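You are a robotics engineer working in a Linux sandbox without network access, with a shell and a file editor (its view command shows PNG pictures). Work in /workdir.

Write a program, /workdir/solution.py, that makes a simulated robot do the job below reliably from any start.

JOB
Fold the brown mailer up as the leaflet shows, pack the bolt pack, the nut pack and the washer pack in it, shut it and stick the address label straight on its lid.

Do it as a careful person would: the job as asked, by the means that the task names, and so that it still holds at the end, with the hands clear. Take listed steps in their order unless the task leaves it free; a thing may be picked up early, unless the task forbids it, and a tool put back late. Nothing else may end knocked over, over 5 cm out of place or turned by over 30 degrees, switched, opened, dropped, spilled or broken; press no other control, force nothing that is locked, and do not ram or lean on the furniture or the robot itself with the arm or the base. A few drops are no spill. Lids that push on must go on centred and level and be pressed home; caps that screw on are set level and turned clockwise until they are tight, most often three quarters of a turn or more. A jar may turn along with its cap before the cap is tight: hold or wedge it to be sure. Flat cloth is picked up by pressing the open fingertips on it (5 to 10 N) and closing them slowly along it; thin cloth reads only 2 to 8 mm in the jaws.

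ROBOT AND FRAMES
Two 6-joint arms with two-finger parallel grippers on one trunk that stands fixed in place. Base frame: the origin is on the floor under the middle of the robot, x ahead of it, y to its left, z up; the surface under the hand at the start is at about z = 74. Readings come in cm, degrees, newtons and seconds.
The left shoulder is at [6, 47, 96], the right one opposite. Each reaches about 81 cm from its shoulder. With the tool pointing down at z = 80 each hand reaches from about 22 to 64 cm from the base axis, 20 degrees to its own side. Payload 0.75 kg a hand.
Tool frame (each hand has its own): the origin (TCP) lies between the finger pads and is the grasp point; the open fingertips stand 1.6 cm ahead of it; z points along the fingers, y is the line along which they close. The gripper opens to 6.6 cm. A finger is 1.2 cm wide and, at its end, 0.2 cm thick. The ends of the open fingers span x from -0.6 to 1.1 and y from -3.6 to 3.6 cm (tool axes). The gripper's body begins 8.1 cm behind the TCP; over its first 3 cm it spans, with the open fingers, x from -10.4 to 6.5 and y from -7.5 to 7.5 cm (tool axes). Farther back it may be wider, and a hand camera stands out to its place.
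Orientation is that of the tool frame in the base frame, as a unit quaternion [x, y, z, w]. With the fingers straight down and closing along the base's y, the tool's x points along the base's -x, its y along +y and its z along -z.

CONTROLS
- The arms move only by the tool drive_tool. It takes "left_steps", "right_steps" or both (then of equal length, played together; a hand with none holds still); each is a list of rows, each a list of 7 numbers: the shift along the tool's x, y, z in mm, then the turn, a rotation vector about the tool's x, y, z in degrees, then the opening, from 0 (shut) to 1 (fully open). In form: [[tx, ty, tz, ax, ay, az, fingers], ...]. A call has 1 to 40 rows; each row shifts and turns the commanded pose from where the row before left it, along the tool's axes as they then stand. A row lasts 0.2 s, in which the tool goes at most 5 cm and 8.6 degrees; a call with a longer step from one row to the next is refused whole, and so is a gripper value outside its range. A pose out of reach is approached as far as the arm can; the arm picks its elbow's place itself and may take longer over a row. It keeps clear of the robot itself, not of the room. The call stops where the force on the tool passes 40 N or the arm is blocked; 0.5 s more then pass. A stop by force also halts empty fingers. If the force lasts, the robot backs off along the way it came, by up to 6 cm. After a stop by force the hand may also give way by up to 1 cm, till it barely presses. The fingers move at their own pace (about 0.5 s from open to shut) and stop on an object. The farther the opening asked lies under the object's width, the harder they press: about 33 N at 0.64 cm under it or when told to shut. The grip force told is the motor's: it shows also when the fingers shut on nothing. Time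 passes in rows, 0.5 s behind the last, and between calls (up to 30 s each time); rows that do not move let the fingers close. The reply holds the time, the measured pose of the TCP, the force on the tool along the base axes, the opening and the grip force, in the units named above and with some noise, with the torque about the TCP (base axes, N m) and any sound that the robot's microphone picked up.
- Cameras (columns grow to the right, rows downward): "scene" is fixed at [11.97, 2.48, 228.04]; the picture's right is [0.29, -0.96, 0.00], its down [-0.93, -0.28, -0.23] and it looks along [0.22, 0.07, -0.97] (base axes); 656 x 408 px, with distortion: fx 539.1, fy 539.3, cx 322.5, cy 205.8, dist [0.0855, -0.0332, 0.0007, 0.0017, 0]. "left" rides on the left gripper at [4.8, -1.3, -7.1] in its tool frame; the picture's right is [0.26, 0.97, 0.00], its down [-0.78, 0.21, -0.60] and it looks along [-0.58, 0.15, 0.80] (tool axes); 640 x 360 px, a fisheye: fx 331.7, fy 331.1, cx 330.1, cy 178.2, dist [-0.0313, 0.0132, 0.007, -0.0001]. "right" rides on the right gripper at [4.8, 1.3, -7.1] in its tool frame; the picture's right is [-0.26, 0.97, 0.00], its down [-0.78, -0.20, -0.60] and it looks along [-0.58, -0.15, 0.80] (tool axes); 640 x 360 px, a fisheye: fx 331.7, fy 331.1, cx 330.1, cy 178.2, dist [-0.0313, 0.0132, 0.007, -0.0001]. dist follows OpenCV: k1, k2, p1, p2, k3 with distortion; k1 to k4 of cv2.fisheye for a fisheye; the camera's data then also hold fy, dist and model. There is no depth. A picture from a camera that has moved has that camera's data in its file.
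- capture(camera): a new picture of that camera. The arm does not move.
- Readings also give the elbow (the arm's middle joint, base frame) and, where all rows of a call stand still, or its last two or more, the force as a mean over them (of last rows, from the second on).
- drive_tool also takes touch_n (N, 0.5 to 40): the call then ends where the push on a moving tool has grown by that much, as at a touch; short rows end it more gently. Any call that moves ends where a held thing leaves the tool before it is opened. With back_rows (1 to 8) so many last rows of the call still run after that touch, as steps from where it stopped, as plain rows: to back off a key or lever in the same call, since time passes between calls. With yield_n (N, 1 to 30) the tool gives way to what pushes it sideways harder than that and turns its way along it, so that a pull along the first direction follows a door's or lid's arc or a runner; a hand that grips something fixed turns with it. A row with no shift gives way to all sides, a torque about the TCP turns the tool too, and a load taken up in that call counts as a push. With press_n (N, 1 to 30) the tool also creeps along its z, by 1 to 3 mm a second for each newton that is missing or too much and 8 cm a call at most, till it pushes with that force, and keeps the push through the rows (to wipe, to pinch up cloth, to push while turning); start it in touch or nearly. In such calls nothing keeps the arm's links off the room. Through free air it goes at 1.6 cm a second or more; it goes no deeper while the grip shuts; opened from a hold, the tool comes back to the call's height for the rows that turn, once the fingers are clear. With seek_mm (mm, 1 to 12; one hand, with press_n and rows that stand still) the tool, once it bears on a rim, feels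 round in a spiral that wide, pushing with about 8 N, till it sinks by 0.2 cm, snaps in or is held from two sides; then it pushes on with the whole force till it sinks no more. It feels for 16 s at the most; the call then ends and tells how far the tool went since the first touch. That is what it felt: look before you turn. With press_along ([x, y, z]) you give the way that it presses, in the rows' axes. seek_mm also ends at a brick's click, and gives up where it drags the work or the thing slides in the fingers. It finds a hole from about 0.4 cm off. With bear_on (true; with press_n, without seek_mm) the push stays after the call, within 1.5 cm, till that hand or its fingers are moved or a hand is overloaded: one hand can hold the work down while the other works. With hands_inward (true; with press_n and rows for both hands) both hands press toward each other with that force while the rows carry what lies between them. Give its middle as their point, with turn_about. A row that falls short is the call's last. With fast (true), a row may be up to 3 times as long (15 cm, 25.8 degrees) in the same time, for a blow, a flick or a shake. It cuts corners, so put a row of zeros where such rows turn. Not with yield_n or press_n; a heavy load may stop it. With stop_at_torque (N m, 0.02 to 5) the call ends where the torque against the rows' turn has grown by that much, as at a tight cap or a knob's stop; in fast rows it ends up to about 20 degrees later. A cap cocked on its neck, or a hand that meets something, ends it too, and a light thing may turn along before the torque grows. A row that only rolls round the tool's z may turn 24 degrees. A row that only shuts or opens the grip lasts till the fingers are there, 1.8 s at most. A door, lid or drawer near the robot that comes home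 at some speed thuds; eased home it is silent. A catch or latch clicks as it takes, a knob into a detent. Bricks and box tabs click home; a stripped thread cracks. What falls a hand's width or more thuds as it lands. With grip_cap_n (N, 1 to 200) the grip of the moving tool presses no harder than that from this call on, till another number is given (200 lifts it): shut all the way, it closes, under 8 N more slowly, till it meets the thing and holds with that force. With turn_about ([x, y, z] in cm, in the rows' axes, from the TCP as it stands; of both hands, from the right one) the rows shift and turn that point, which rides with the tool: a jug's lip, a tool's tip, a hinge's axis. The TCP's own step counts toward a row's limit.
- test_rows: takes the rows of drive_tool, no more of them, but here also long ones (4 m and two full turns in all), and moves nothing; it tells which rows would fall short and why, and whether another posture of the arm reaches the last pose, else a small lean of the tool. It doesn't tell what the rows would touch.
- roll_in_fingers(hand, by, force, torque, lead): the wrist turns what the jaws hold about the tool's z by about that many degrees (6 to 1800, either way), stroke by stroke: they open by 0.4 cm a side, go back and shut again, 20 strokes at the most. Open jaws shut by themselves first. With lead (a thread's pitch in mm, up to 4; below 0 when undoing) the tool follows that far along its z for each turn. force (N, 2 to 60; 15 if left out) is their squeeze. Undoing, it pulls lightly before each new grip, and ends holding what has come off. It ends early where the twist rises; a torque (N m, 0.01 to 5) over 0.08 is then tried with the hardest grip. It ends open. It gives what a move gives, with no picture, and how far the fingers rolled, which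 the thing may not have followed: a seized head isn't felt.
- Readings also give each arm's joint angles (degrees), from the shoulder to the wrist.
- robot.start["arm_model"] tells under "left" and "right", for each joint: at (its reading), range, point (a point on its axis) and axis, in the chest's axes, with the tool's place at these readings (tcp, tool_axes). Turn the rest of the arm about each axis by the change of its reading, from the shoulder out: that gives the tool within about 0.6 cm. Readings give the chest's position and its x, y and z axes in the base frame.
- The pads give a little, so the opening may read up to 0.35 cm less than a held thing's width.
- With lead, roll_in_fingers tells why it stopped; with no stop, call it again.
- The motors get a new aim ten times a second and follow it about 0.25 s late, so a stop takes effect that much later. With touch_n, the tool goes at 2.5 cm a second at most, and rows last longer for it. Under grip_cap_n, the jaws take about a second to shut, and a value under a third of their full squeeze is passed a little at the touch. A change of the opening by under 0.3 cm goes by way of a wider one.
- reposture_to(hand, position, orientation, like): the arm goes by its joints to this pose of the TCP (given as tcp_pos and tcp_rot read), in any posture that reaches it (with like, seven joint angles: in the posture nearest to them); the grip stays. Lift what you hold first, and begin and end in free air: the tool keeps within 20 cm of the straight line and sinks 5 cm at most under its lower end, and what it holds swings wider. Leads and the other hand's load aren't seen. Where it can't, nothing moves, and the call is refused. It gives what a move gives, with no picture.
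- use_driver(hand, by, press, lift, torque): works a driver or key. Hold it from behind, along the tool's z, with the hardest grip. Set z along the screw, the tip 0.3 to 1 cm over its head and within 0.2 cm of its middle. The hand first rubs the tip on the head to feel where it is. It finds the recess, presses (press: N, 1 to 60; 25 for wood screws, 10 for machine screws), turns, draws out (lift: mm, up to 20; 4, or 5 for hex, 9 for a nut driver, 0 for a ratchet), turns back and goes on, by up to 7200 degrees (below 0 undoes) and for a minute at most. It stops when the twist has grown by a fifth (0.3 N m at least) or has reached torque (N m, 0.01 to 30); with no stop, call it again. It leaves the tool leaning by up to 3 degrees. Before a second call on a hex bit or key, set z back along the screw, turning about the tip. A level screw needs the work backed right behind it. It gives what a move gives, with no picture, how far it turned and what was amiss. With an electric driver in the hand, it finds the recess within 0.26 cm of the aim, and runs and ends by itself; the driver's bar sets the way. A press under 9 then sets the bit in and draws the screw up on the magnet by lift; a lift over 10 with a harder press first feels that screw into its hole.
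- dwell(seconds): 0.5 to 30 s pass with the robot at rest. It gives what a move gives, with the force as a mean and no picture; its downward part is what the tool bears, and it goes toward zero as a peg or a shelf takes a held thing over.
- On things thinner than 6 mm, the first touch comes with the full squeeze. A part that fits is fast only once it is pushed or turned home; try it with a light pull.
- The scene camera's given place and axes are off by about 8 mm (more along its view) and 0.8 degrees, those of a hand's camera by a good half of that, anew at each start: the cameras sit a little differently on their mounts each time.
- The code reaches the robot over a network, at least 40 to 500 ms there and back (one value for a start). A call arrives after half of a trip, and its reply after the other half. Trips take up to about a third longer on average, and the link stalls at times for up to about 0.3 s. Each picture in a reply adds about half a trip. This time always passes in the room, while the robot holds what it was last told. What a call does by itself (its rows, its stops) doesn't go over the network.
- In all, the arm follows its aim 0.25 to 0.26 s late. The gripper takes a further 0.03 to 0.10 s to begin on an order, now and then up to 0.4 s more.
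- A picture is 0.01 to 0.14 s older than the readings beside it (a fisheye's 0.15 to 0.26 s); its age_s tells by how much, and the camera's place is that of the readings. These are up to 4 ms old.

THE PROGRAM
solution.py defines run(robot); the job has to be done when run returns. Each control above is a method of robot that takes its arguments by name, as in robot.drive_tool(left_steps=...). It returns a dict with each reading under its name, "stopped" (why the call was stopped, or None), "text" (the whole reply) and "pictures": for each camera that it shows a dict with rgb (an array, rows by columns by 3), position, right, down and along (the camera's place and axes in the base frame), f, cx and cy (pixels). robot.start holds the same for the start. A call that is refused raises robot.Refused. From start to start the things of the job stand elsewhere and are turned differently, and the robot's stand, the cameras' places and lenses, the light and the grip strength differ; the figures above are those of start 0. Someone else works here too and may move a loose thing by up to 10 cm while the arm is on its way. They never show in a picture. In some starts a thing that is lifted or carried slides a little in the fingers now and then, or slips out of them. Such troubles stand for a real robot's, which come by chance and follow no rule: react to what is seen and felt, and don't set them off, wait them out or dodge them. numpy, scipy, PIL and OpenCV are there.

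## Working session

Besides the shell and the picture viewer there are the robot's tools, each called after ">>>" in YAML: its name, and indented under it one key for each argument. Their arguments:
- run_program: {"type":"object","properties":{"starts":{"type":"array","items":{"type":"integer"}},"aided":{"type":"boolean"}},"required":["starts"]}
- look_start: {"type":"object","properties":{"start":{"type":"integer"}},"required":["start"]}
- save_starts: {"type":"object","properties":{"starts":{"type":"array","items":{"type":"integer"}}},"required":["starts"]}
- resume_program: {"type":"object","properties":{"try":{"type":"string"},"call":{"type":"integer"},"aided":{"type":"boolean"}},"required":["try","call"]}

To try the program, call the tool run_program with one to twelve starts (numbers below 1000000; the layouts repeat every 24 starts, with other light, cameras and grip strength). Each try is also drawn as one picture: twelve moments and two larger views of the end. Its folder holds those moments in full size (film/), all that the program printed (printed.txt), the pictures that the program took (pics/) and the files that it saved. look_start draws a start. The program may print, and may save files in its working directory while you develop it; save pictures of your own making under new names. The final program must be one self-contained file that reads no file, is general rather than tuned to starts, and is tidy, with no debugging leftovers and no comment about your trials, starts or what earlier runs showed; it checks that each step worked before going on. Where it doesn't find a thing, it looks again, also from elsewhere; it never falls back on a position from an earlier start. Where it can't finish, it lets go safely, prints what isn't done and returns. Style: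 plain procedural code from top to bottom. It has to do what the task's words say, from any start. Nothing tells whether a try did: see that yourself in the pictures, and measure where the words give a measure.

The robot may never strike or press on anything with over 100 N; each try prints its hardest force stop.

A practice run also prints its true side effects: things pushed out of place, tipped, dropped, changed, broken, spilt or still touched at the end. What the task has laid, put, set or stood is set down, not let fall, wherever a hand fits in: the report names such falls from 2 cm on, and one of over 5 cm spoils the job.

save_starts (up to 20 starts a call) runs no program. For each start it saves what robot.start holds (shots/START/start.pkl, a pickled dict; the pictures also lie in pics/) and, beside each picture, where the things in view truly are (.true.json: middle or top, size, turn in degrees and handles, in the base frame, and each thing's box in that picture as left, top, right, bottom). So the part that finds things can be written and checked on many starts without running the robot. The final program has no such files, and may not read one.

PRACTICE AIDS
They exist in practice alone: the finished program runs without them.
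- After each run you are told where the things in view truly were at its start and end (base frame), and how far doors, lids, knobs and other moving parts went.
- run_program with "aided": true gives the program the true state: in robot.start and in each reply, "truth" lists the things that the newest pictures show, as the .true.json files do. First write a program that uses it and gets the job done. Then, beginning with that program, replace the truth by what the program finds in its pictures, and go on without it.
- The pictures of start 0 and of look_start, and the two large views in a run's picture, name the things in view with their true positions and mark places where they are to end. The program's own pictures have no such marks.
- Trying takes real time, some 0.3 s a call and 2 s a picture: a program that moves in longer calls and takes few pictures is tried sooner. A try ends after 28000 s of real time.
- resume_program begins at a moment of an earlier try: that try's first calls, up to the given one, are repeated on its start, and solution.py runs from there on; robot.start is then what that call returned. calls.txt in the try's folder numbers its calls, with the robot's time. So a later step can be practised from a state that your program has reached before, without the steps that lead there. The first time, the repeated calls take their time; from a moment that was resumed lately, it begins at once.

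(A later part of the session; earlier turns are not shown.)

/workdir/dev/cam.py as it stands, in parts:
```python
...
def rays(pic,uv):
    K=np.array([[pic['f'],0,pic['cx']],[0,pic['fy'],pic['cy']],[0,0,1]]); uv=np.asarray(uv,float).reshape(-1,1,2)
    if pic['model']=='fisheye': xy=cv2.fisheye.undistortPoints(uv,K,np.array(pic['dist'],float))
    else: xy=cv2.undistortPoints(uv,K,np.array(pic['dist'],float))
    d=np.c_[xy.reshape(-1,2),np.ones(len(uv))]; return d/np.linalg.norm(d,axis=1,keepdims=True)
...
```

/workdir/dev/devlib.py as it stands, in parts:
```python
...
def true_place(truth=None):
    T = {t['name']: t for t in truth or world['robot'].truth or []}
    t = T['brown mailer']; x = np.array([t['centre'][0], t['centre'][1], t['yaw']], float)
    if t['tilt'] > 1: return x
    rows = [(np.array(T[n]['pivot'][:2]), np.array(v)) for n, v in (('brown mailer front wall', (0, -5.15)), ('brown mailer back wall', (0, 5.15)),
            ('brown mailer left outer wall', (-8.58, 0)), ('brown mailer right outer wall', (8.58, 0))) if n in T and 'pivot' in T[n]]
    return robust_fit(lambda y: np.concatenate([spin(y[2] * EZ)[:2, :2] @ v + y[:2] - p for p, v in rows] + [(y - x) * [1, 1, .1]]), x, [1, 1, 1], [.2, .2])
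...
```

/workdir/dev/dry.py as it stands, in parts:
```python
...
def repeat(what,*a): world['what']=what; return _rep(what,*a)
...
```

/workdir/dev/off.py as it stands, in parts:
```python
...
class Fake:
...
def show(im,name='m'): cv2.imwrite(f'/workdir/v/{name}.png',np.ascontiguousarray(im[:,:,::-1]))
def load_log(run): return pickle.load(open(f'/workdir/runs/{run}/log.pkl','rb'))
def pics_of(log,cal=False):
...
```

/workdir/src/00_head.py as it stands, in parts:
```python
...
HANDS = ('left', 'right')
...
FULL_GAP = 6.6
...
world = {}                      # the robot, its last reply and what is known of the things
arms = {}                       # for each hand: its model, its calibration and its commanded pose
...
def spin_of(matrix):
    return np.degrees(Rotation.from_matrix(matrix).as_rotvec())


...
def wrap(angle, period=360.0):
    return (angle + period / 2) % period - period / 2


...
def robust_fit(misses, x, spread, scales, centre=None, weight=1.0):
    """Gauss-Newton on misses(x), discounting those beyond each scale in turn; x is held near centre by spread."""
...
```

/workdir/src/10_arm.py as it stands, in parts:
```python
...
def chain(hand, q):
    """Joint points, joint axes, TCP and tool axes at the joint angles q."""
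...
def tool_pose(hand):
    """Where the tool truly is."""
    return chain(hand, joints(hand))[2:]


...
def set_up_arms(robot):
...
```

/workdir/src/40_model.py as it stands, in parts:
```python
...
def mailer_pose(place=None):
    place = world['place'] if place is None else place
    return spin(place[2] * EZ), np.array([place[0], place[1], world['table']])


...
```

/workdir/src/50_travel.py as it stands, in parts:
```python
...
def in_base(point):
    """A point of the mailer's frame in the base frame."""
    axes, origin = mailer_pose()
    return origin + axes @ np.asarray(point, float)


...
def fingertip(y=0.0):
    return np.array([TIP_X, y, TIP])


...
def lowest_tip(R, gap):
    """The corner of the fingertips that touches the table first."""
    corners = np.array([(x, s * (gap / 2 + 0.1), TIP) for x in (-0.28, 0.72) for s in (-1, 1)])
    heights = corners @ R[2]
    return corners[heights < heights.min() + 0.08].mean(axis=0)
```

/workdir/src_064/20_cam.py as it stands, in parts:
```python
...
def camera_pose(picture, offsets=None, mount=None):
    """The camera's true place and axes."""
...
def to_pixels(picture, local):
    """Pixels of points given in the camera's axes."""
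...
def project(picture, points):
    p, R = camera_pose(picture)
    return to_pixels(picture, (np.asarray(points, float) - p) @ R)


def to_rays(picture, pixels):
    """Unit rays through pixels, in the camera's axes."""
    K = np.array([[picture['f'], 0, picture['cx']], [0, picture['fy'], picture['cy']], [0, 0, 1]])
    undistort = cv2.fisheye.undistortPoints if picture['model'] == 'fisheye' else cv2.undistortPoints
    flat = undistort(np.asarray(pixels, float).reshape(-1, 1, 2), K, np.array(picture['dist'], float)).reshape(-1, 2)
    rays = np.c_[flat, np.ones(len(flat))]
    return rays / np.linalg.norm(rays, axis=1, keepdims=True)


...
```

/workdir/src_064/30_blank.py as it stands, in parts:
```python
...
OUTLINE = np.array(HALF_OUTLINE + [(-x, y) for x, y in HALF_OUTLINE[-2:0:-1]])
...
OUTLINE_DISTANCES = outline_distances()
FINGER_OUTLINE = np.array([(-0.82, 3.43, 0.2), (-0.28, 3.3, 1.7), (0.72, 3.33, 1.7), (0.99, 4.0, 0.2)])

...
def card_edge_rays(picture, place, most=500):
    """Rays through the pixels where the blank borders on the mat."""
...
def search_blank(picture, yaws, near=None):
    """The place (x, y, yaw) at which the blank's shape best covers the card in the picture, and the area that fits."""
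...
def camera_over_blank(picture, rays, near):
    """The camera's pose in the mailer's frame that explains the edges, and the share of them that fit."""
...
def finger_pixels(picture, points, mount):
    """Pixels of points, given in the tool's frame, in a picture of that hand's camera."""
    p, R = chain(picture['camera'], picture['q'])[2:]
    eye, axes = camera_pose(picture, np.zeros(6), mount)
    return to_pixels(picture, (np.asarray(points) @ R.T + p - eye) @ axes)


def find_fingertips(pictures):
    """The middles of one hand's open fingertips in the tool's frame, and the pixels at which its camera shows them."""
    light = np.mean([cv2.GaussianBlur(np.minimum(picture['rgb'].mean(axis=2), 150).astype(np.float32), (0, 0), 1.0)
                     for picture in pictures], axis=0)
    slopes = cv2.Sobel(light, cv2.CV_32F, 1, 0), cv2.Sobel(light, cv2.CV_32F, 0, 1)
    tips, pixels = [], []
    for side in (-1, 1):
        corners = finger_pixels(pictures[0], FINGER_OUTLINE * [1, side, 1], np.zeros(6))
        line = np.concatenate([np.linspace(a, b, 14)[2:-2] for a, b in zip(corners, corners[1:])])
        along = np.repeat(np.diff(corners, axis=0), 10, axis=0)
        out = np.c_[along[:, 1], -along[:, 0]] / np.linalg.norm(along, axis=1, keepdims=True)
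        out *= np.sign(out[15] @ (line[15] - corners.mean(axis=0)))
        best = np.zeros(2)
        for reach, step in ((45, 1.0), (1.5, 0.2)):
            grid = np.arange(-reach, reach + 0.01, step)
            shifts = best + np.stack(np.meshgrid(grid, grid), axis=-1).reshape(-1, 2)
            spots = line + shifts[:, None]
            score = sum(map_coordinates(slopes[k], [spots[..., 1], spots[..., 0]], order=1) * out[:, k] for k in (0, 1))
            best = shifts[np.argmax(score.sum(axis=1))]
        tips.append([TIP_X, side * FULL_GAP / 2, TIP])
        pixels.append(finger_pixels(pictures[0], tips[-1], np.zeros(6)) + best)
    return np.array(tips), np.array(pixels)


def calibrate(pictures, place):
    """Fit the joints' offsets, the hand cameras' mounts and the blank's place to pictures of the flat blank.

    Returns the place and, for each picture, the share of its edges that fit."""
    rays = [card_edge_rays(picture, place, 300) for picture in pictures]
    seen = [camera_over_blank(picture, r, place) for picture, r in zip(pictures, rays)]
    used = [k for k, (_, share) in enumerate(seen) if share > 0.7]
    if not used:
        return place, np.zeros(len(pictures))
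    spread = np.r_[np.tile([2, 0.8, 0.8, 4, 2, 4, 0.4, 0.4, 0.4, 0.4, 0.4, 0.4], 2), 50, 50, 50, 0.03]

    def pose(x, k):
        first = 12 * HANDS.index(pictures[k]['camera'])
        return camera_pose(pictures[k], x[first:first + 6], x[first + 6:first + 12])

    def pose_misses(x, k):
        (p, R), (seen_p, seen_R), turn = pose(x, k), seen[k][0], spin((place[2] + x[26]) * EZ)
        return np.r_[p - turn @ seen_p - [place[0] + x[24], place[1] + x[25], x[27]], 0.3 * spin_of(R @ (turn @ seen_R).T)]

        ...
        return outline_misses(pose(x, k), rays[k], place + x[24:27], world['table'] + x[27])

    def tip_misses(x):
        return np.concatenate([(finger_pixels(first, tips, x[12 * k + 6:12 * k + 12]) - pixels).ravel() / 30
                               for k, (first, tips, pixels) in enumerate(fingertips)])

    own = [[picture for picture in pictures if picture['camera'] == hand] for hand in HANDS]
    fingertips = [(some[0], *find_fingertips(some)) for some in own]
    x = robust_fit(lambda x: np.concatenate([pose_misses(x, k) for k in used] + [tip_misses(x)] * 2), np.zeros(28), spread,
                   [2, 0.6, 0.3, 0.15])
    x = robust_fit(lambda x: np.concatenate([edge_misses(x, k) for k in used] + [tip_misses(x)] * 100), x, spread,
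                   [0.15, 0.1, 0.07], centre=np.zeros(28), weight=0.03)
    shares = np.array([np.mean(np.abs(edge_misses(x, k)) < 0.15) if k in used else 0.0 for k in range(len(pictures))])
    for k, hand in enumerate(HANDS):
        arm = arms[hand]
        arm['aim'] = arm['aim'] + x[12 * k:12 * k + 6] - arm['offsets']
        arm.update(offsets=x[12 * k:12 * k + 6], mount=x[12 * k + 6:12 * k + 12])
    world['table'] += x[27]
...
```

View /workdir/v/m.png

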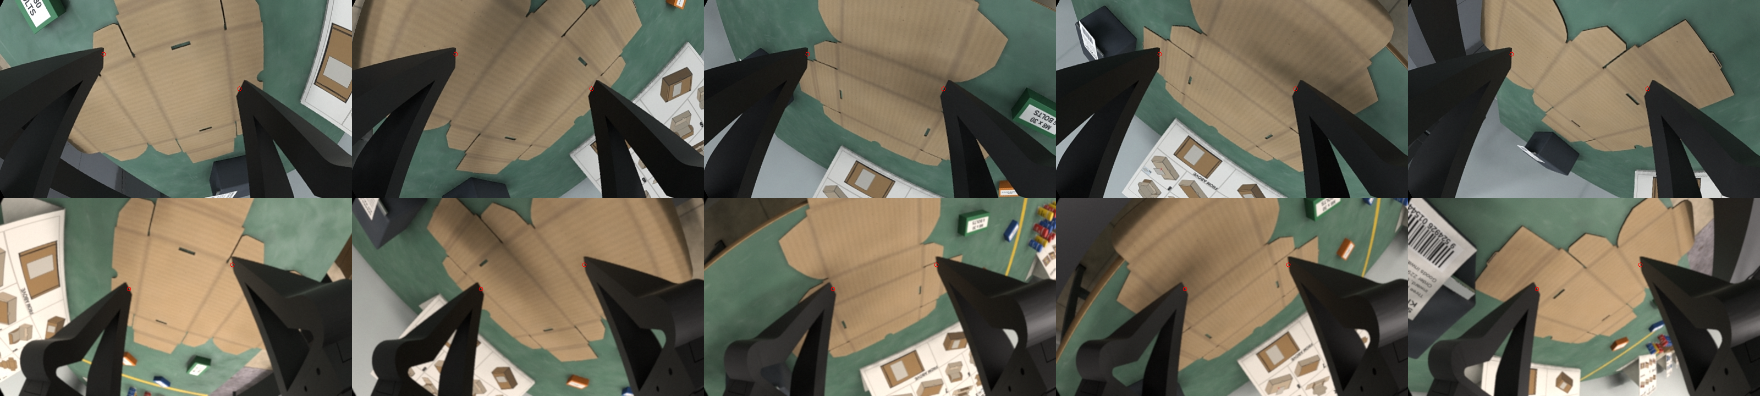

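```bash
cd /workdir; python3 - <<'E'
p='src/30_blank.py'; s=open(p).read()
a=s.index('def find_fingertips'); b=s.index('def calibrate')
s=s[:a]+'''def find_fingertips(pictures):
    """The middles of one hand's open fingertips in the tool's frame, and the pixels at which its camera shows them."""
    light = np.mean([cv2.GaussianBlur(np.minimum(picture['rgb'].mean(axis=2), 150).astype(np.float32), (0, 0), 1.0)
                     for picture in pictures], axis=0)
    slopes = cv2.Sobel(light, cv2.CV_32F, 1, 0), cv2.Sobel(light, cv2.CV_32F, 0, 1)
    tips, mount = np.array([fingertip(-FULL_GAP / 2), fingertip(FULL_GAP / 2)]), np.zeros(6)
    for widest in (70, 20, 6):
        pixels = finger_pixels(pictures[0], tips, mount)
        for side, pixel in zip((-1, 1), pixels):
            corners = finger_pixels(pictures[0], FINGER_OUTLINE * [1, side, 1], mount)
            line = np.concatenate([np.linspace(a, b, 14)[2:-2] for a, b in zip(corners, corners[1:])])
            along = np.repeat(np.diff(corners, axis=0), 10, axis=0)
            out = np.c_[along[:, 1], -along[:, 0]] / np.linalg.norm(along, axis=1, keepdims=True)
            out *= np.sign(out[15] @ (line[15] - corners.mean(axis=0)))
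            best = np.zeros(2)
            for reach, step in ((widest, 1.0), (1.5, 0.2)):
                grid = np.arange(-reach, reach + 0.01, step)
                shifts = best + np.stack(np.meshgrid(grid, grid), axis=-1).reshape(-1, 2)
                spots = line + shifts[:, None]
                score = sum(map_coordinates(slopes[k], [spots[..., 1], spots[..., 0]], order=1) * out[:, k] for k in (0, 1))
                best = shifts[np.argmax(score.sum(axis=1))]
            pixel += best
        mount = robust_fit(lambda x: (finger_pixels(pictures[0], tips, x) - pixels).ravel(), mount, MOUNT_SPREAD, [30, 10, 3], np.zeros(6))
    return tips, pixels, mount


'''+s[b:]
s=s.replace("FINGER_OUTLINE = np","MOUNT_SPREAD = [0.45, 0.45, 0.9, 0.45, 0.45, 0.45]\nFINGER_OUTLINE = np")
s=s.replace("np.tile([2, 0.8, 0.8, 4, 2, 4, 0.4, 0.4, 0.4, 0.4, 0.4, 0.4], 2)","np.tile([2, 0.6, 0.6, 4, 2, 4] + MOUNT_SPREAD, 2)")
s=s.replace("for k, (first, tips, pixels) in enumerate(fingertips)","for k, (first, tips, pixels, _) in enumerate(fingertips)")
s=s.replace('''    x = robust_fit(lambda x: np.concatenate([pose_misses(x, k) for k in used] + [tip_misses(x)] * 2), np.zeros(28), spread,
                   [2, 0.6, 0.3, 0.15])''','''    x = np.r_[np.zeros(6), fingertips[0][3], np.zeros(6), fingertips[1][3], np.zeros(4)]
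    x = robust_fit(lambda x: np.concatenate([pose_misses(x, k) for k in used] + [tip_misses(x)] * 6), x, spread,
                   [2, 0.6, 0.3, 0.15], centre=np.zeros(28))''')
open(p,'w').write(s)
E
cat > dev/c2.py <<'E'
exec(open('/workdir/dev/off.py').read())
for run in sys.argv[1:]:
    log=load_log(run); set_up_arms(Fake(log[0]['r'])); A=pics_of(log); P=[p for p in A if p['camera']!='scene'][:10]
    t=time.time(); place=search_blank(A[0],np.arange(0,360,6.))[0]; place,shares=calibrate(P,place); tp=true_place(log[0]['r']['truth'])
    print(run,shares,'frame',wrap(place-tp),'table %.2f'%world['table'],'cpu %.1f'%(time.time()-t))
    Z={h:[] for h in HANDS}
    for l in log:
        if l['name']=='drive_tool':
            for h in HANDS:
                rows=l['k'].get(h+'_steps'); world['reply']=l['r']
                if rows and abs(rows[-1][6]-3/6.6)<.01 and l['r'][h+'_ft_force'][2]>9:
                    p,R=tool_pose(h); Z[h].append((p+R@lowest_tip(R,3))[2]-74.3)
    for h in HANDS:
        own=[p for p in P if p['camera']==h]; tips,px,m=find_fingertips(own)
        print('   ',h[0],'off',arms[h]['offsets'],'mount',arms[h]['mount'][:3],'res',(px-finger_pixels(own[0],tips,arms[h]['mount'])).ravel().round(1),'contact',np.round(Z[h][:6],2))
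E
python3 dev/c2.py 065_start5 065_start0 065_start3 065_start6 065_start9 065_start16
```

```text
065_start5 [0.72 1.   0.96 0.99 1.   0.52 1.   0.   1.   0.91] frame [0.1  0.82 1.09] table 74.00 cpu 3.6
    l off [-0.38  0.47  0.39 -0.8   0.05 -0.65] mount [0.2  0.04 1.41] res [ 0.3 -1.1 -0.4  3.5] contact [-0.66 -0.75 -0.69 -0.65]
    r off [ 1.17 -0.    0.35 -0.72 -2.77  1.79] mount [ 0.22 -0.21 -1.4 ] res [ 0.   0.5 -0.3 -0.4] contact [-0.2  -0.2  -0.23 -0.22 -0.2  -0.22]
065_start0 [1.   1.   1.   0.   1.   1.   0.88 0.79 0.99 0.88] frame [-0.72 -0.07 -0.72] table 73.99 cpu 3.3
    l off [-0.03  0.12 -0.42 -0.73  3.48  0.89] mount [0.04 0.24 0.13] res [-0.2 -0.2  0.6 -0.5] contact [-0.15 -0.16]
    r off [-0.87 -0.07  0.32  1.37  1.89  0.76] mount [-0.36  0.13 -0.19] res [-0.1  0.8  0.1 -0.5] contact [-0.3  -0.3  -0.3  -0.3  -0.3  -0.32]
065_start3 [1.   0.96 0.83 0.99 0.97 1.   1.   0.94 0.88 0.  ] frame [1.05 0.36 0.07] table 74.00 cpu 2.5
    l off [-1.09  0.   -0.24  1.42 -0.81  2.11] mount [-0.    0.83 -0.29] res [-0.3 -2.   1.   0. ] contact [-0.23 -0.2  -0.22 -0.21 -0.21 -0.19]
    r off [-1.63  0.   -0.66  4.93 -1.16 -0.35] mount [ 0.37  0.32 -0.41] res [-0.3 -0.3 -0.5 -0.4] contact []
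065_start6 [1.   0.96 0.98 0.85 0.99 1.   0.92 1.   1.   0.98] frame [-0.06  0.02 -0.2 ] table 74.00 cpu 2.4
    l off [ 0.36  0.32 -0.28 -0.15 -0.19 -0.88] mount [-0.14  0.54  0.37] res [-0.4 -3.3  2.   0.2] contact [-0.2  -0.19 -0.2  -0.2  -0.18 -0.19]
    r off [-0.84  0.15  0.21  2.02  0.19 -0.84] mount [ 0.15 -0.35 -0.18] res [-4.2  0.8  0.4 -0.3] contact []
065_start9 [0.95 1.   0.8  0.8  0.   0.95 0.61 0.85 0.   0.  ] frame [-0.61 -0.48 -1.23] table 74.00 cpu 3.2
    l off [ 1.58  0.16  0.69 -3.08 -0.85 -0.88] mount [ 0.49  0.79 -0.07] res [ 0.1 -0.2  0.5  0.2] contact [-0.27 -0.27 -0.24 -0.25 -0.25 -0.27]
    r off [ 2.02  0.37  0.19 -6.89  2.11  1.42] mount [0.4  0.05 0.48] res [-0.8  0.6  0.3 -1.3] contact [-0.12 -0.14]
065_start16 [0.97 0.95 1.   0.29 1.   1.   0.97 0.95 0.89 1.  ] frame [ 0.07 -0.09  0.08] table 73.99 cpu 3.8
    l off [-0.62  0.2  -0.02  0.83  0.26  0.01] mount [ 0.24 -0.07 -1.05] res [0.4 0.4 0.1 0.9] contact [-0.18 -0.18 -0.2  -0.17 -0.16 -0.16]
    r off [ 0.63  0.13  0.32 -2.01 -1.14 -1.32] mount [ 0.02  0.37 -0.98] res [-0.6  0.6  0.3 -0.7] contact [-0.12 -0.12]
```

```bash
cd /workdir; cat > dev/c1.py <<'E'
exec(open('/workdir/dev/off.py').read())
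ims=[]
for run,h in (('065_start5','left'),('065_start6','left'),('065_start6','right'),('065_start0','left')):
    log=load_log(run); set_up_arms(Fake(log[0]['r'])); P=[p for p in pics_of(log) if p['camera']!='scene'][:10]
    own=[p for p in P if p['camera']==h]; tips,px,m=find_fingertips(own); print(m)
    im=np.clip(np.mean([p['rgb'] for p in own],axis=0)*2.0,0,255).astype(np.uint8); row=[]
    for side,u,v in zip((-1,1),px,finger_pixels(own[0],tips,m)):
        c=finger_pixels(own[0],FINGER_OUTLINE*[1,side,1],m)+u-v; o=(u-[55,30]).astype(int)
        crop=cv2.resize(im[o[1]:o[1]+100,o[0]:o[0]+110],None,fx=4,fy=4,interpolation=cv2.INTER_CUBIC)
        cv2.polylines(crop,[((c-o+.5)*4).astype(np.int32)],False,(255,0,0),1); row.append(crop)
    ims.append(np.vstack(row))
show(np.hstack(ims))
E
python3 dev/c1.py
```

```text
[ 0.25 -0.02  1.32  0.01  0.06 -0.1 ]
[-0.19  0.45  0.49 -0.07 -0.02 -0.09]
[ 0.25 -0.38  0.06  0.07  0.05  0.03]
[ 0.04  0.12  0.14 -0.02  0.    0.02]
```

View /workdir/v/m.png

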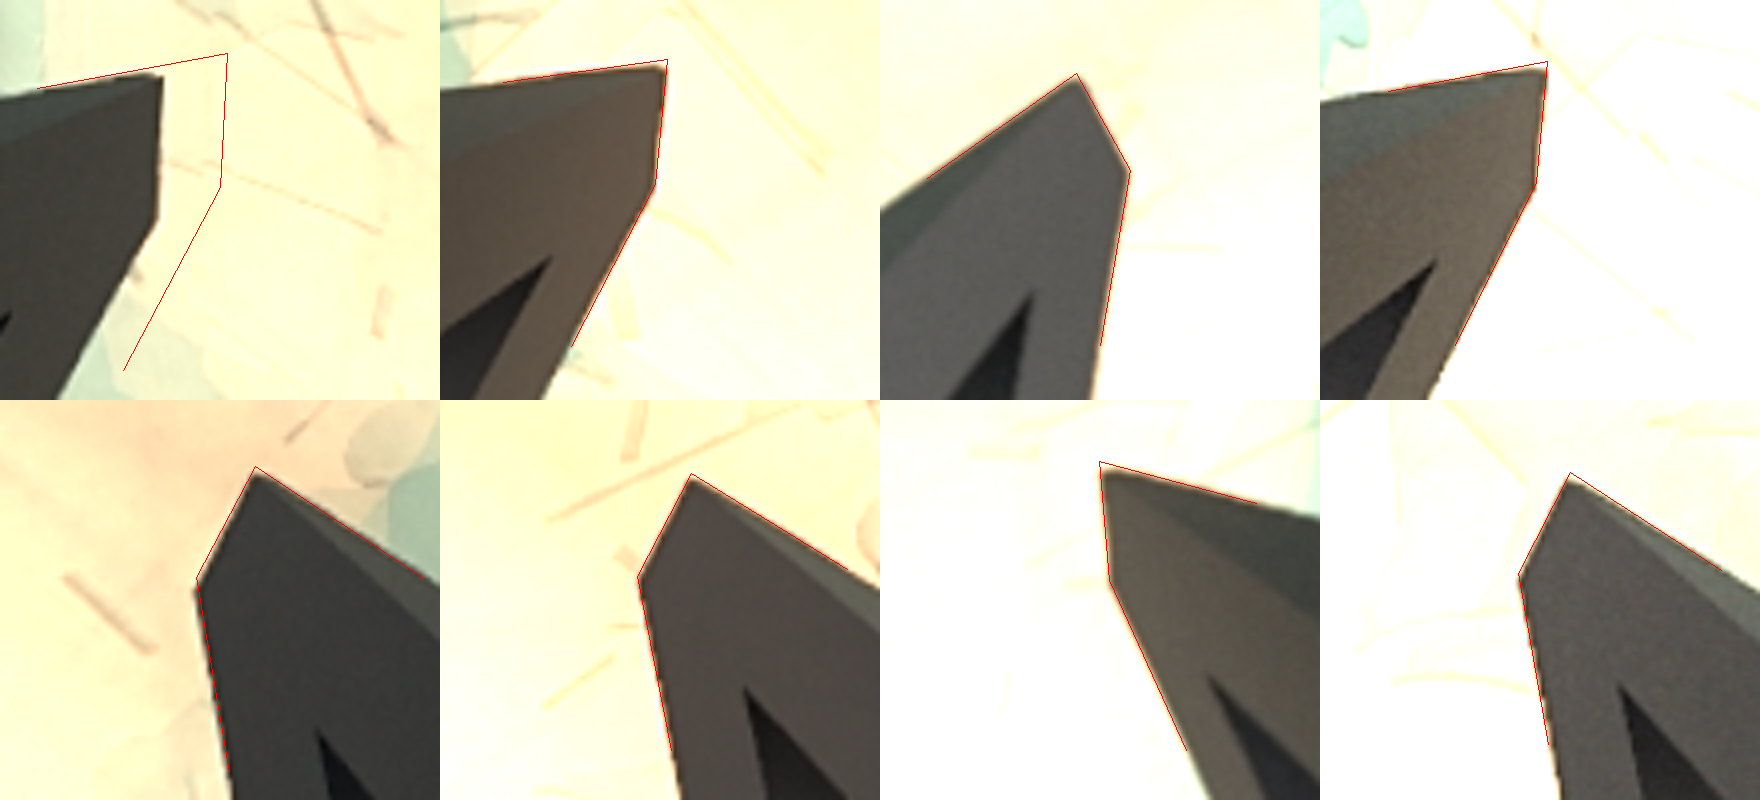

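```bash
cd /workdir; python3 - <<'E'
p='src/30_blank.py'; s=open(p).read()
s=s.replace("for widest in (70, 20, 6):","for widest in (70, 40, 20):")
s=s.replace("best = shifts[np.argmax(score.sum(axis=1))]","best = shifts[np.argmax(np.sqrt(np.maximum(score, 0)).sum(axis=1))]")
s=s.replace("cv2.GaussianBlur(np.minimum(picture['rgb'].mean(axis=2), 150).astype(np.float32), (0, 0), 1.0)","cv2.GaussianBlur(np.minimum(picture['rgb'].mean(axis=2), 120).astype(np.float32), (0, 0), 1.0)")
open(p,'w').write(s)
E
python3 dev/c2.py 065_start5 065_start0 065_start3 065_start6 065_start9 065_start16
```

```text
065_start5 [0.47 1.   0.88 0.99 1.   0.53 1.   0.   1.   0.89] frame [0.48 0.51 0.67] table 74.00 cpu 2.7
    l off [-0.5   0.25  0.26 -0.7  -0.08 -1.29] mount [ 0.36 -0.07  1.82] res [-0.2 -0.6 -0.1  0.8] contact [-0.41 -0.46 -0.42 -0.41]
    r off [ 0.67 -0.01  0.33 -0.7  -2.78  1.71] mount [ 0.22 -0.22 -1.38] res [-0.   0.5 -0.3 -0.3] contact [-0.18 -0.18 -0.21 -0.2  -0.18 -0.2 ]
065_start0 [1.   1.   1.   0.   1.   1.   0.88 0.79 0.99 0.88] frame [-0.7  -0.05 -0.72] table 73.99 cpu 2.7
    l off [-0.05  0.11 -0.41 -0.72  3.47  0.84] mount [0.04 0.23 0.13] res [-0.2 -0.2  0.6 -0.4] contact [-0.15 -0.15]
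    r off [-0.87 -0.1   0.32  1.37  1.88  0.78] mount [-0.36  0.12 -0.15] res [-0.2  0.8  0.2 -0.5] contact [-0.28 -0.27 -0.28 -0.27 -0.28 -0.29]
065_start3 [1.   0.95 0.83 0.99 0.96 1.   1.   0.95 0.88 0.  ] frame [1.03 0.37 0.11] table 74.00 cpu 2.9
    l off [-1.09 -0.04 -0.19  1.43 -0.83  2.14] mount [-0.01  0.81 -0.28] res [-0.4 -2.1  1.2  0.1] contact [-0.21 -0.18 -0.19 -0.18 -0.18 -0.16]
    r off [-1.6  -0.02 -0.65  4.91 -1.18 -0.33] mount [ 0.37  0.31 -0.39] res [-0.4 -0.4 -0.5 -0.3] contact []
065_start6 [1.   0.96 0.98 0.85 0.99 1.   0.91 1.   1.   0.98] frame [-0.05  0.02 -0.18] table 74.00 cpu 2.7
    l off [ 0.35  0.31 -0.28 -0.15 -0.19 -0.86] mount [-0.14  0.54  0.38] res [-0.4 -3.3  2.1  0.2] contact [-0.19 -0.18 -0.19 -0.19 -0.17 -0.18]
    r off [-0.86  0.15  0.21  2.02  0.19 -0.85] mount [ 0.14 -0.36 -0.18] res [-4.6  0.7  0.5 -0.2] contact []
065_start9 [0.94 1.   0.82 0.78 0.   0.95 0.61 0.84 0.   0.  ] frame [-0.58 -0.5  -1.24] table 74.00 cpu 2.1
    l off [ 1.57  0.15  0.67 -3.08 -0.85 -0.94] mount [ 0.48  0.78 -0.05] res [ 0.1 -0.3  0.4  0.2] contact [-0.25 -0.25 -0.22 -0.24 -0.23 -0.25]
    r off [ 1.97  0.32  0.21 -6.82  2.08  1.48] mount [0.4  0.04 0.5 ] res [-0.9  0.5  0.3 -1.1] contact [-0.09 -0.11]
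065_start16 [0.92 0.95 1.   0.29 1.   1.   0.97 0.95 0.89 1.  ] frame [ 0.09 -0.1   0.07] table 73.99 cpu 2.3
    l off [-0.63  0.19 -0.03  0.83  0.26  0.01] mount [ 0.24 -0.08 -1.02] res [0.4 0.4 0.1 0.9] contact [-0.16 -0.16 -0.18 -0.16 -0.14 -0.15]
    r off [ 0.61  0.11  0.33 -2.01 -1.15 -1.33] mount [ 0.02  0.36 -0.96] res [-0.7  0.6  0.3 -0.6] contact [-0.11 -0.1 ]
```

```bash
cd /workdir; cat > dev/c3.py <<'E'
exec(open('/workdir/dev/off.py').read())
ims=[]
for run,ks in (('065_start5',(0,5,7)),('065_start0',(3,)),('065_start9',(4,6,8)),('065_start16',(3,)),('065_start3',(9,))):
    log=load_log(run); set_up_arms(Fake(log[0]['r'])); A=pics_of(log); P=[p for p in A if p['camera']!='scene'][:10]
    place0=search_blank(A[0],np.arange(0,360,6.))[0]; rays={k:card_edge_rays(P[k],place0,300) for k in ks}; sh={k:camera_over_blank(P[k],rays[k],place0)[1] for k in ks}
    place,shares=calibrate(P,place0); world['place']=place
    for k in ks:
        p=P[k]; im=p['rgb'].copy(); O=np.vstack([np.linspace(a,b,8) for a,b in zip(OUTLINE,np.roll(OUTLINE,-1,0))])
        for u in project(p,[in_base((*o,.3)) for o in O]): cv2.circle(im,tuple(int(a) for a in u),0,(0,0,255),1)
        for u in to_pixels(p,rays[k]): cv2.circle(im,tuple(int(a) for a in u),1,(255,0,0),-1)
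        cv2.putText(im,'%s %d %.2f %.2f n%d'%(run,k,sh[k],shares[k],len(rays[k])),(5,350),0,.6,(255,255,0),1); ims.append(im)
show(np.vstack([np.hstack(ims[i:i+3]) for i in (0,3,6)]))
E
python3 dev/c3.py
```

```text
(no output)
```

View /workdir/v/m.png

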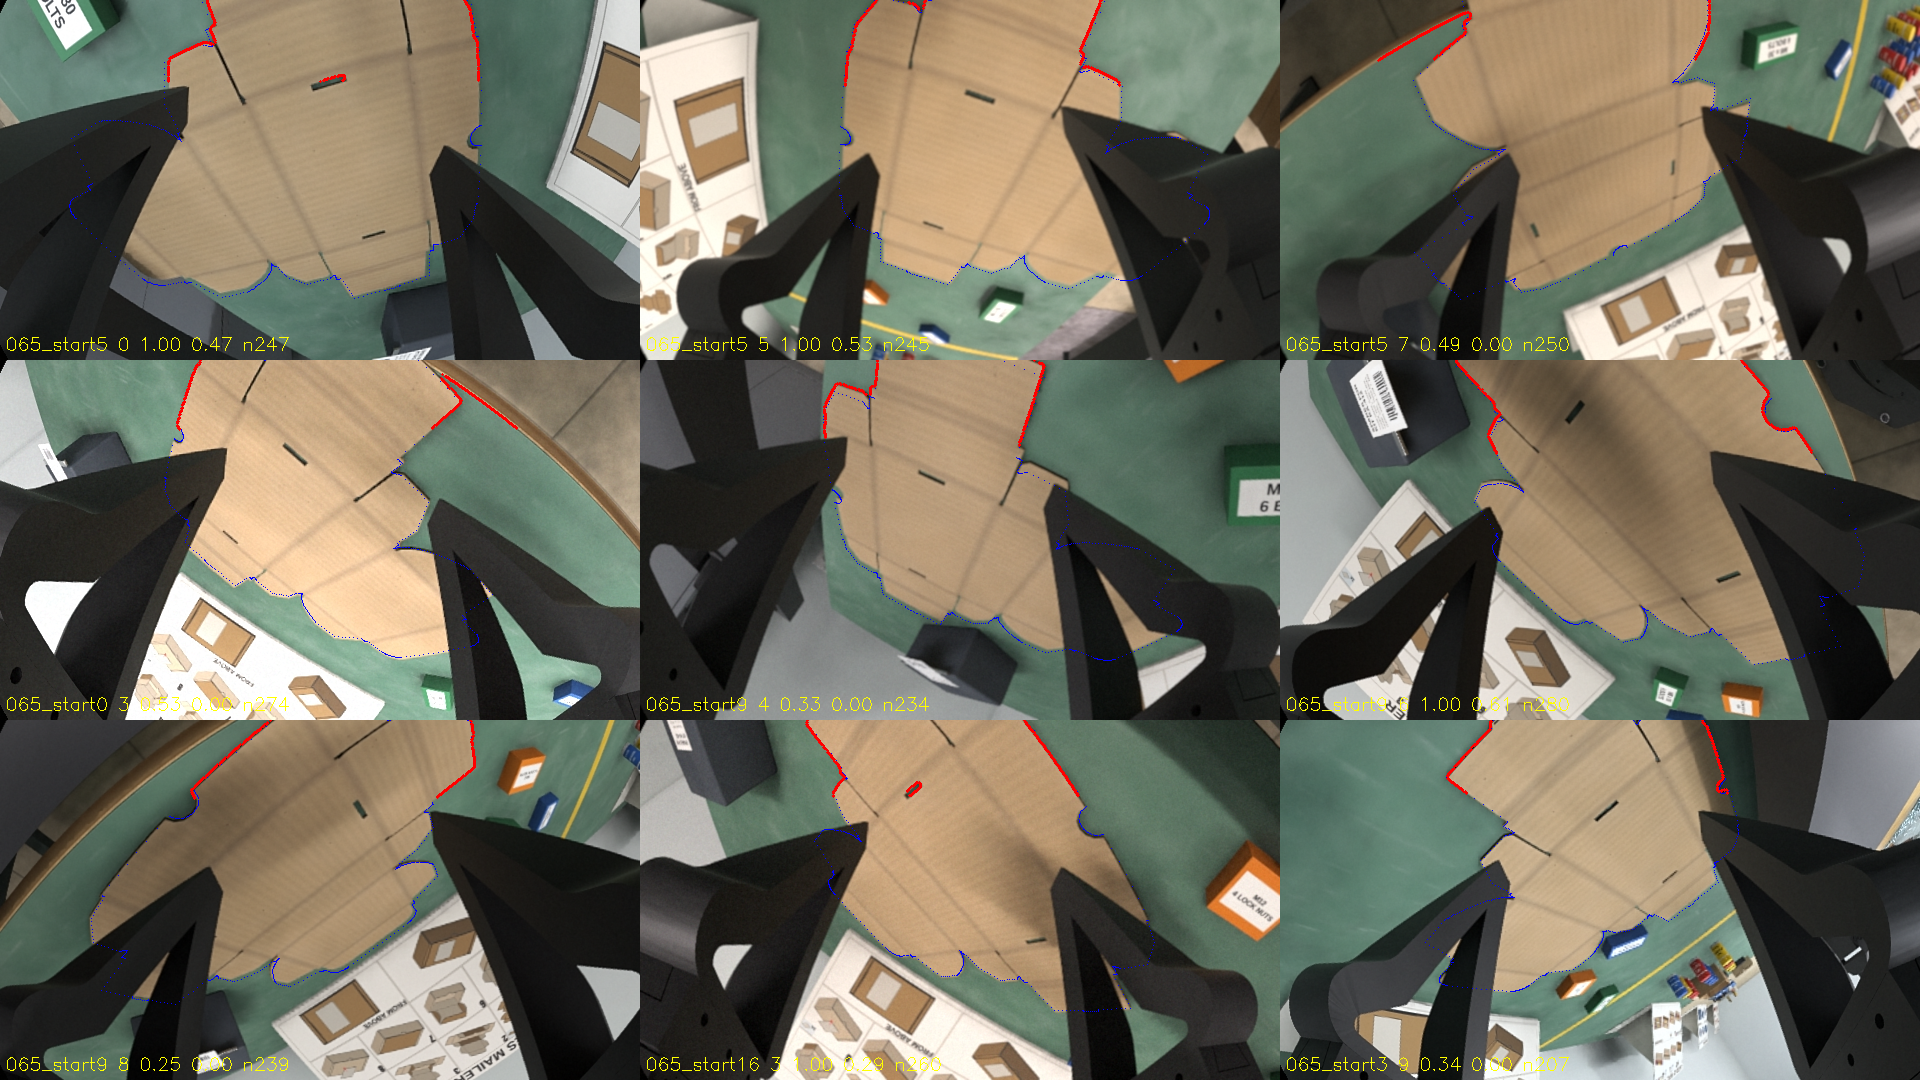

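```bash
cd /workdir; sed -i 's/undistort(np.asarray(pixels, float).reshape/undistort(np.array(pixels, float, order='"'"'C'"'"').reshape/' src/20_cam.py; python3 dev/c2.py 065_start5 065_start0 065_start3 065_start6 065_start9 065_start16
```

```text
065_start5 [0.46 0.9  0.56 0.8  0.97 0.25 1.   0.   0.64 0.91] frame [0.43 0.57 0.81] table 73.99 cpu 2.4
    l off [-0.5  -0.11  0.84 -0.57 -0.48 -1.  ] mount [ 0.37 -0.07  1.76] res [-0.7 -0.5  0.8  1.5] contact [-0.35 -0.39 -0.35 -0.35]
    r off [ 0.77 -0.    0.34 -0.64 -2.72  1.3 ] mount [ 0.19 -0.23 -1.46] res [-0.9  1.   0.1 -0.1] contact [-0.19 -0.2  -0.23 -0.22 -0.2  -0.21]
065_start0 [0.86 0.98 0.77 0.   0.77 0.98 0.95 0.74 0.78 0.91] frame [-0.78  0.28 -0.38] table 74.00 cpu 2.5
    l off [-0.07  0.03 -0.19 -0.66  3.71  1.25] mount [0.06 0.23 0.06] res [-0.7 -0.6  1.5 -0.6] contact [-0.17 -0.18]
    r off [-0.42 -0.06  0.13  1.28  2.01  1.07] mount [-0.36  0.06 -0.17] res [-0.3  1.   0.2 -0.8] contact [-0.23 -0.21 -0.22 -0.21 -0.22 -0.23]
065_start3 [0.89 0.92 0.68 0.91 0.84 0.48 1.   0.77 0.96 0.  ] frame [0.79 0.3  0.13] table 73.99 cpu 2.7
    l off [-0.76 -0.27  0.21  1.5  -1.14  2.55] mount [ 0.    0.77 -0.33] res [-0.8 -2.3  1.7  0.1] contact [-0.19 -0.15 -0.17 -0.16 -0.16 -0.14]
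    r off [-1.25 -0.36 -0.23  5.02 -1.29  0.23] mount [ 0.35  0.28 -0.43] res [-0.6 -0.4 -0.1 -0.4] contact []
065_start6 [0.96 0.96 0.94 0.73 0.93 0.72 0.97 0.88 0.67 0.84] frame [ 0.32 -0.01 -0.06] table 74.01 cpu 2.5
    l off [ 0.1   0.45 -0.66 -0.17 -0.1  -0.72] mount [-0.14  0.4   0.38] res [ 0.  -5.4  1.9 -0.8] contact [-0.13 -0.13 -0.13 -0.14 -0.11 -0.13]
    r off [-1.15  0.33 -0.15  1.83  0.23 -1.19] mount [ 0.18 -0.42 -0.06] res [-2.7  0.4  0.  -0.5] contact []
065_start9 [0.62 0.99 0.54 0.67 0.   0.77 0.98 0.53 0.   0.  ] frame [-0.49 -0.29 -0.78] table 74.00 cpu 2.1
    l off [ 1.33  0.44  0.16 -2.71 -0.14 -1.3 ] mount [ 0.47  0.74 -0.09] res [-0.2 -0.7  0.7  0. ] contact [-0.28 -0.29 -0.26 -0.27 -0.26 -0.29]
    r off [ 2.06  0.41 -0.02 -7.02  1.94  0.67] mount [ 0.42 -0.    0.53] res [-0.4  0.5 -0.1 -1.2] contact [-0.07 -0.08]
065_start16 [0.79 0.98 0.88 0.15 0.91 0.97 0.98 0.77 0.68 0.99] frame [ 0.28 -0.05  0.28] table 73.99 cpu 2.4
    l off [-0.69  0.2  -0.03  0.56  0.12  0.1 ] mount [ 0.23 -0.12 -1.01] res [ 0.3  0.3 -0.2  0.7] contact [-0.17 -0.17 -0.19 -0.17 -0.15 -0.16]
    r off [ 0.53  0.2   0.1  -2.19 -1.09 -1.58] mount [ 0.01  0.33 -0.94] res [-0.5  0.6 -0.  -0.6] contact [-0.08 -0.08]
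```

```bash
cd /workdir; cat > dev/c4.py <<'E'
exec(open('/workdir/dev/off.py').read())
for run in sys.argv[1:]:
    log=load_log(run); set_up_arms(Fake(log[0]['r'])); A=pics_of(log); P=[p for p in A if p['camera']!='scene'][:10]
    place=search_blank(A[0],np.arange(0,360,6.))[0]; place,shares=calibrate(P,place); world['place']=place
    print(run)
    for p,s in zip(P,shares):
        h=p['camera']; rays=card_edge_rays(p,place,300); seen,sh=camera_over_blank(p,rays,place); R,o=mailer_pose(); o=o*[1,1,0]
        e,E=camera_pose(p); tp,tR=chain(h,p['q'])[2:]
        loc=tR.T@(np.array(p['position'])-tp)
        if seen: print('  ',h[0],'%.2f %.2f'%(s,sh),'dp',(R@seen[0]+o-e),'dR',spin_of(R@seen[1]@E.T),'loc',loc,'q',p['q'].round(),'age',p.get('age_s'))
E
python3 dev/c4.py 065_start5 065_start9 065_start16; python3 - <<'E'
import pickle
log=pickle.load(open('/workdir/runs/065_start9/log.pkl','rb'))
for l in log[5:12]: print(l['name'],l['r'].get('clock'),l['r'].get('left_tcp_pos'),[k for k in l['r']][:4],l['r']['text'][:100].replace('\n','|'))
E
```

```text
065_start5
   l 0.46 1.00 dp [0.08 0.22 0.31] dR [0.36 0.66 0.86] loc [ 4.9  -1.37 -7.12] q [ 46.  41.  64.   2.  65. -81.] age 0.224
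   l 0.90 1.00 dp [-0.02 -0.05  0.19] dR [0.04 0.29 0.  ] loc [ 4.97 -1.26 -7.02] q [ 70.  42.  68. -24.  72.  11.] age 0.226
   l 0.56 0.98 dp [-0.05 -0.26  0.11] dR [ 0.93 -0.41 -0.82] loc [ 4.86 -1.15 -7.1 ] q [64. 24. 97. 10. 34. 47.] age 0.238
   l 0.80 0.91 dp [-0.08 -0.22  0.16] dR [0.27 0.2  0.48] loc [ 4.81 -1.17 -7.13] q [ 74.  32.  89. -24.  34.  99.] age 0.227
   l 0.97 0.97 dp [-0.02 -0.04  0.1 ] dR [0.14 0.11 0.08] loc [ 4.94 -1.3  -7.1 ] q [ 35.  31.  92.  38.  58. -58.] age 0.25
   r 0.25 0.93 dp [0.14 0.05 0.4 ] dR [-0.29  0.58 -0.94] loc [ 4.54  1.14 -6.72] q [ 36.  22.  97.   3.  51. -84.] age 0.241
   r 1.00 0.99 dp [-0.03  0.08  0.03] dR [-0.13 -0.01  0.04] loc [ 4.49  1.18 -6.73] q [ 66.  24. 100. -26.  60.  21.] age 0.234
   r 0.00 0.70 dp [-0.12  0.02 -0.12] dR [-0.67 -0.6   0.93] loc [ 4.5   1.24 -6.71] q [ 58.   7. 122.  11.  25.  48.] age 0.236
   r 0.64 0.72 dp [-0.13  0.08 -0.03] dR [-0.01 -0.14 -0.4 ] loc [ 4.49  1.24 -6.69] q [ 72.  17. 114. -37.  27. 117.] age 0.238
   r 0.91 0.94 dp [ 0.13 -0.06  0.01] dR [0.08 0.31 0.07] loc [ 4.48  1.18 -6.7 ] q [ 22.  17. 117.  41.  52. -71.] age 0.241
065_start9
   l 0.62 1.00 dp [ 0.18 -0.03  0.43] dR [0.49 0.4  0.75] loc [ 4.92 -1.29 -7.06] q [ 49.  41.  63.   2.  66. -81.] age 0.231
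   l 0.99 0.99 dp [ 0.04 -0.08  0.08] dR [0.14 0.11 0.09] loc [ 4.98 -1.23 -7.03] q [ 74.  42.  67. -24.  72.  11.] age 0.227
   l 0.54 0.99 dp [-0.08 -0.32 -0.19] dR [ 1.14 -0.8  -0.58] loc [ 4.85 -1.15 -7.13] q [67. 24. 97. 10. 34. 47.] age 0.234
   l 0.67 0.97 dp [-0.14 -0.31 -0.21] dR [ 0.2  -0.32  0.37] loc [ 4.76 -1.14 -7.11] q [ 78.  32.  88. -23.  35.  98.] age 0.246
   l 0.00 0.97 dp [ 0.14 -0.14  0.14] dR [ 0.08 -0.12  0.25] loc [ 4.97 -1.22 -7.13] q [ 39.  31.  92.  38.  57. -58.] age 0.225
   r 0.77 1.00 dp [0.09 0.11 0.16] dR [-0.35  0.39 -0.52] loc [ 4.82  1.22 -7.06] q [ 36.  16. 106.   3.  48. -85.] age 0.177
   r 0.98 0.98 dp [ 0.03  0.02 -0.04] dR [-0.03 -0.04  0.01] loc [ 4.77  1.2  -7.09] q [ 68.  19. 108. -26.  57.  24.] age 0.2
   r 0.53 0.99 dp [-0.26  0.34 -0.43] dR [-0.46 -0.81  0.12] loc [ 4.75  1.28 -7.08] q [ 61.   2. 129.  11.  23.  49.] age 0.174
   r 0.00 0.98 dp [-0.19  0.3  -0.36] dR [-0.44 -0.76 -0.48] loc [ 4.74  1.3  -7.05] q [ 75.  13. 122. -42.  26. 124.] age 0.196
   r 0.00 0.99 dp [-0.05  0.2  -0.13] dR [ 0.25 -0.2  -0.19] loc [ 4.77  1.22 -7.11] q [ 20.  13. 124.  42.  51. -75.] age 0.194
065_start16
   l 0.79 1.00 dp [-0.12  0.09  0.17] dR [0.21 0.03 0.25] loc [ 4.68 -1.29 -7.04] q [ 45.  41.  63.   2.  65. -80.] age 0.211
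   l 0.98 0.97 dp [-0.04 -0.13  0.13] dR [0.24 0.06 0.1 ] loc [ 4.83 -1.41 -7.11] q [ 69.  42.  67. -24.  72.  11.] age 0.215
   l 0.88 0.96 dp [-0.07 -0.22  0.06] dR [ 0.38 -0.14 -0.03] loc [ 4.94 -1.3  -7.05] q [63. 24. 96. 10. 35. 48.] age 0.217
   l 0.15 0.95 dp [-0.09  0.14  0.05] dR [ 0.03  0.36 -0.1 ] loc [ 4.91 -1.33 -7.07] q [ 73.  33.  88. -23.  34.  98.] age 0.208
   l 0.91 0.98 dp [ 0.04 -0.09  0.16] dR [0.25 0.05 0.07] loc [ 4.83 -1.41 -6.98] q [ 34.  32.  92.  38.  58. -58.] age 0.229
   r 0.97 0.98 dp [0.21 0.2  0.14] dR [-0.37  0.34  0.01] loc [ 4.73  1.25 -7.08] q [ 36.  24.  94.   3.  52. -84.] age 0.205
   r 0.98 0.98 dp [-0.05 -0.09 -0.08] dR [ 0.1  -0.15  0.05] loc [ 4.78  1.32 -7.12] q [ 65.  26.  97. -26.  61.  19.] age 0.203
   r 0.77 1.00 dp [-0.13 -0.02 -0.2 ] dR [-0.19 -0.53  0.29] loc [ 4.83  1.31 -7.09] q [ 57.   9. 119.  11.  26.  47.] age 0.229
   r 0.68 1.00 dp [-0.24 -0.13 -0.27] dR [ 0.23 -0.5  -0.09] loc [ 4.83  1.34 -7.06] q [ 70.  19. 112. -35.  27. 114.] age 0.205
   r 0.99 0.99 dp [0.16 0.05 0.14] dR [-0.15  0.23  0.13] loc [ 4.78  1.31 -7.06] q [ 22.  18. 115.  41.  52. -69.] age 0.211
capture None None ['stopped', 'text', 'taken', 'truth'] taken
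reposture_to 6.8 [42.32, 3.5, 87.33] ['stopped', 'text', 'clock', 'left_tcp_pos'] clock: 6.8|left_tcp_pos: [42.32, 3.5, 87.33]|left_tcp_rot: [0.901, 0.426, 0.006, 0.085]|left_ft_forc
capture None None ['stopped', 'text', 'taken', 'truth'] taken
reposture_to 8.9 [28.24, -1.49, 85.69] ['stopped', 'text', 'clock', 'left_tcp_pos'] clock: 8.9|left_tcp_pos: [28.24, -1.49, 85.69]|left_tcp_rot: [0.566, 0.801, 0.153, 0.12]|left_ft_for
capture None None ['stopped', 'text', 'taken', 'truth'] taken
reposture_to 10.6 [24.6, -1.81, 88.15] ['stopped', 'text', 'clock', 'left_tcp_pos'] clock: 10.6|left_tcp_pos: [24.6, -1.81, 88.15]|left_tcp_rot: [0.107, 0.967, -0.222, 0.065]|left_ft_f
capture None None ['stopped', 'text', 'taken', 'truth'] taken
```

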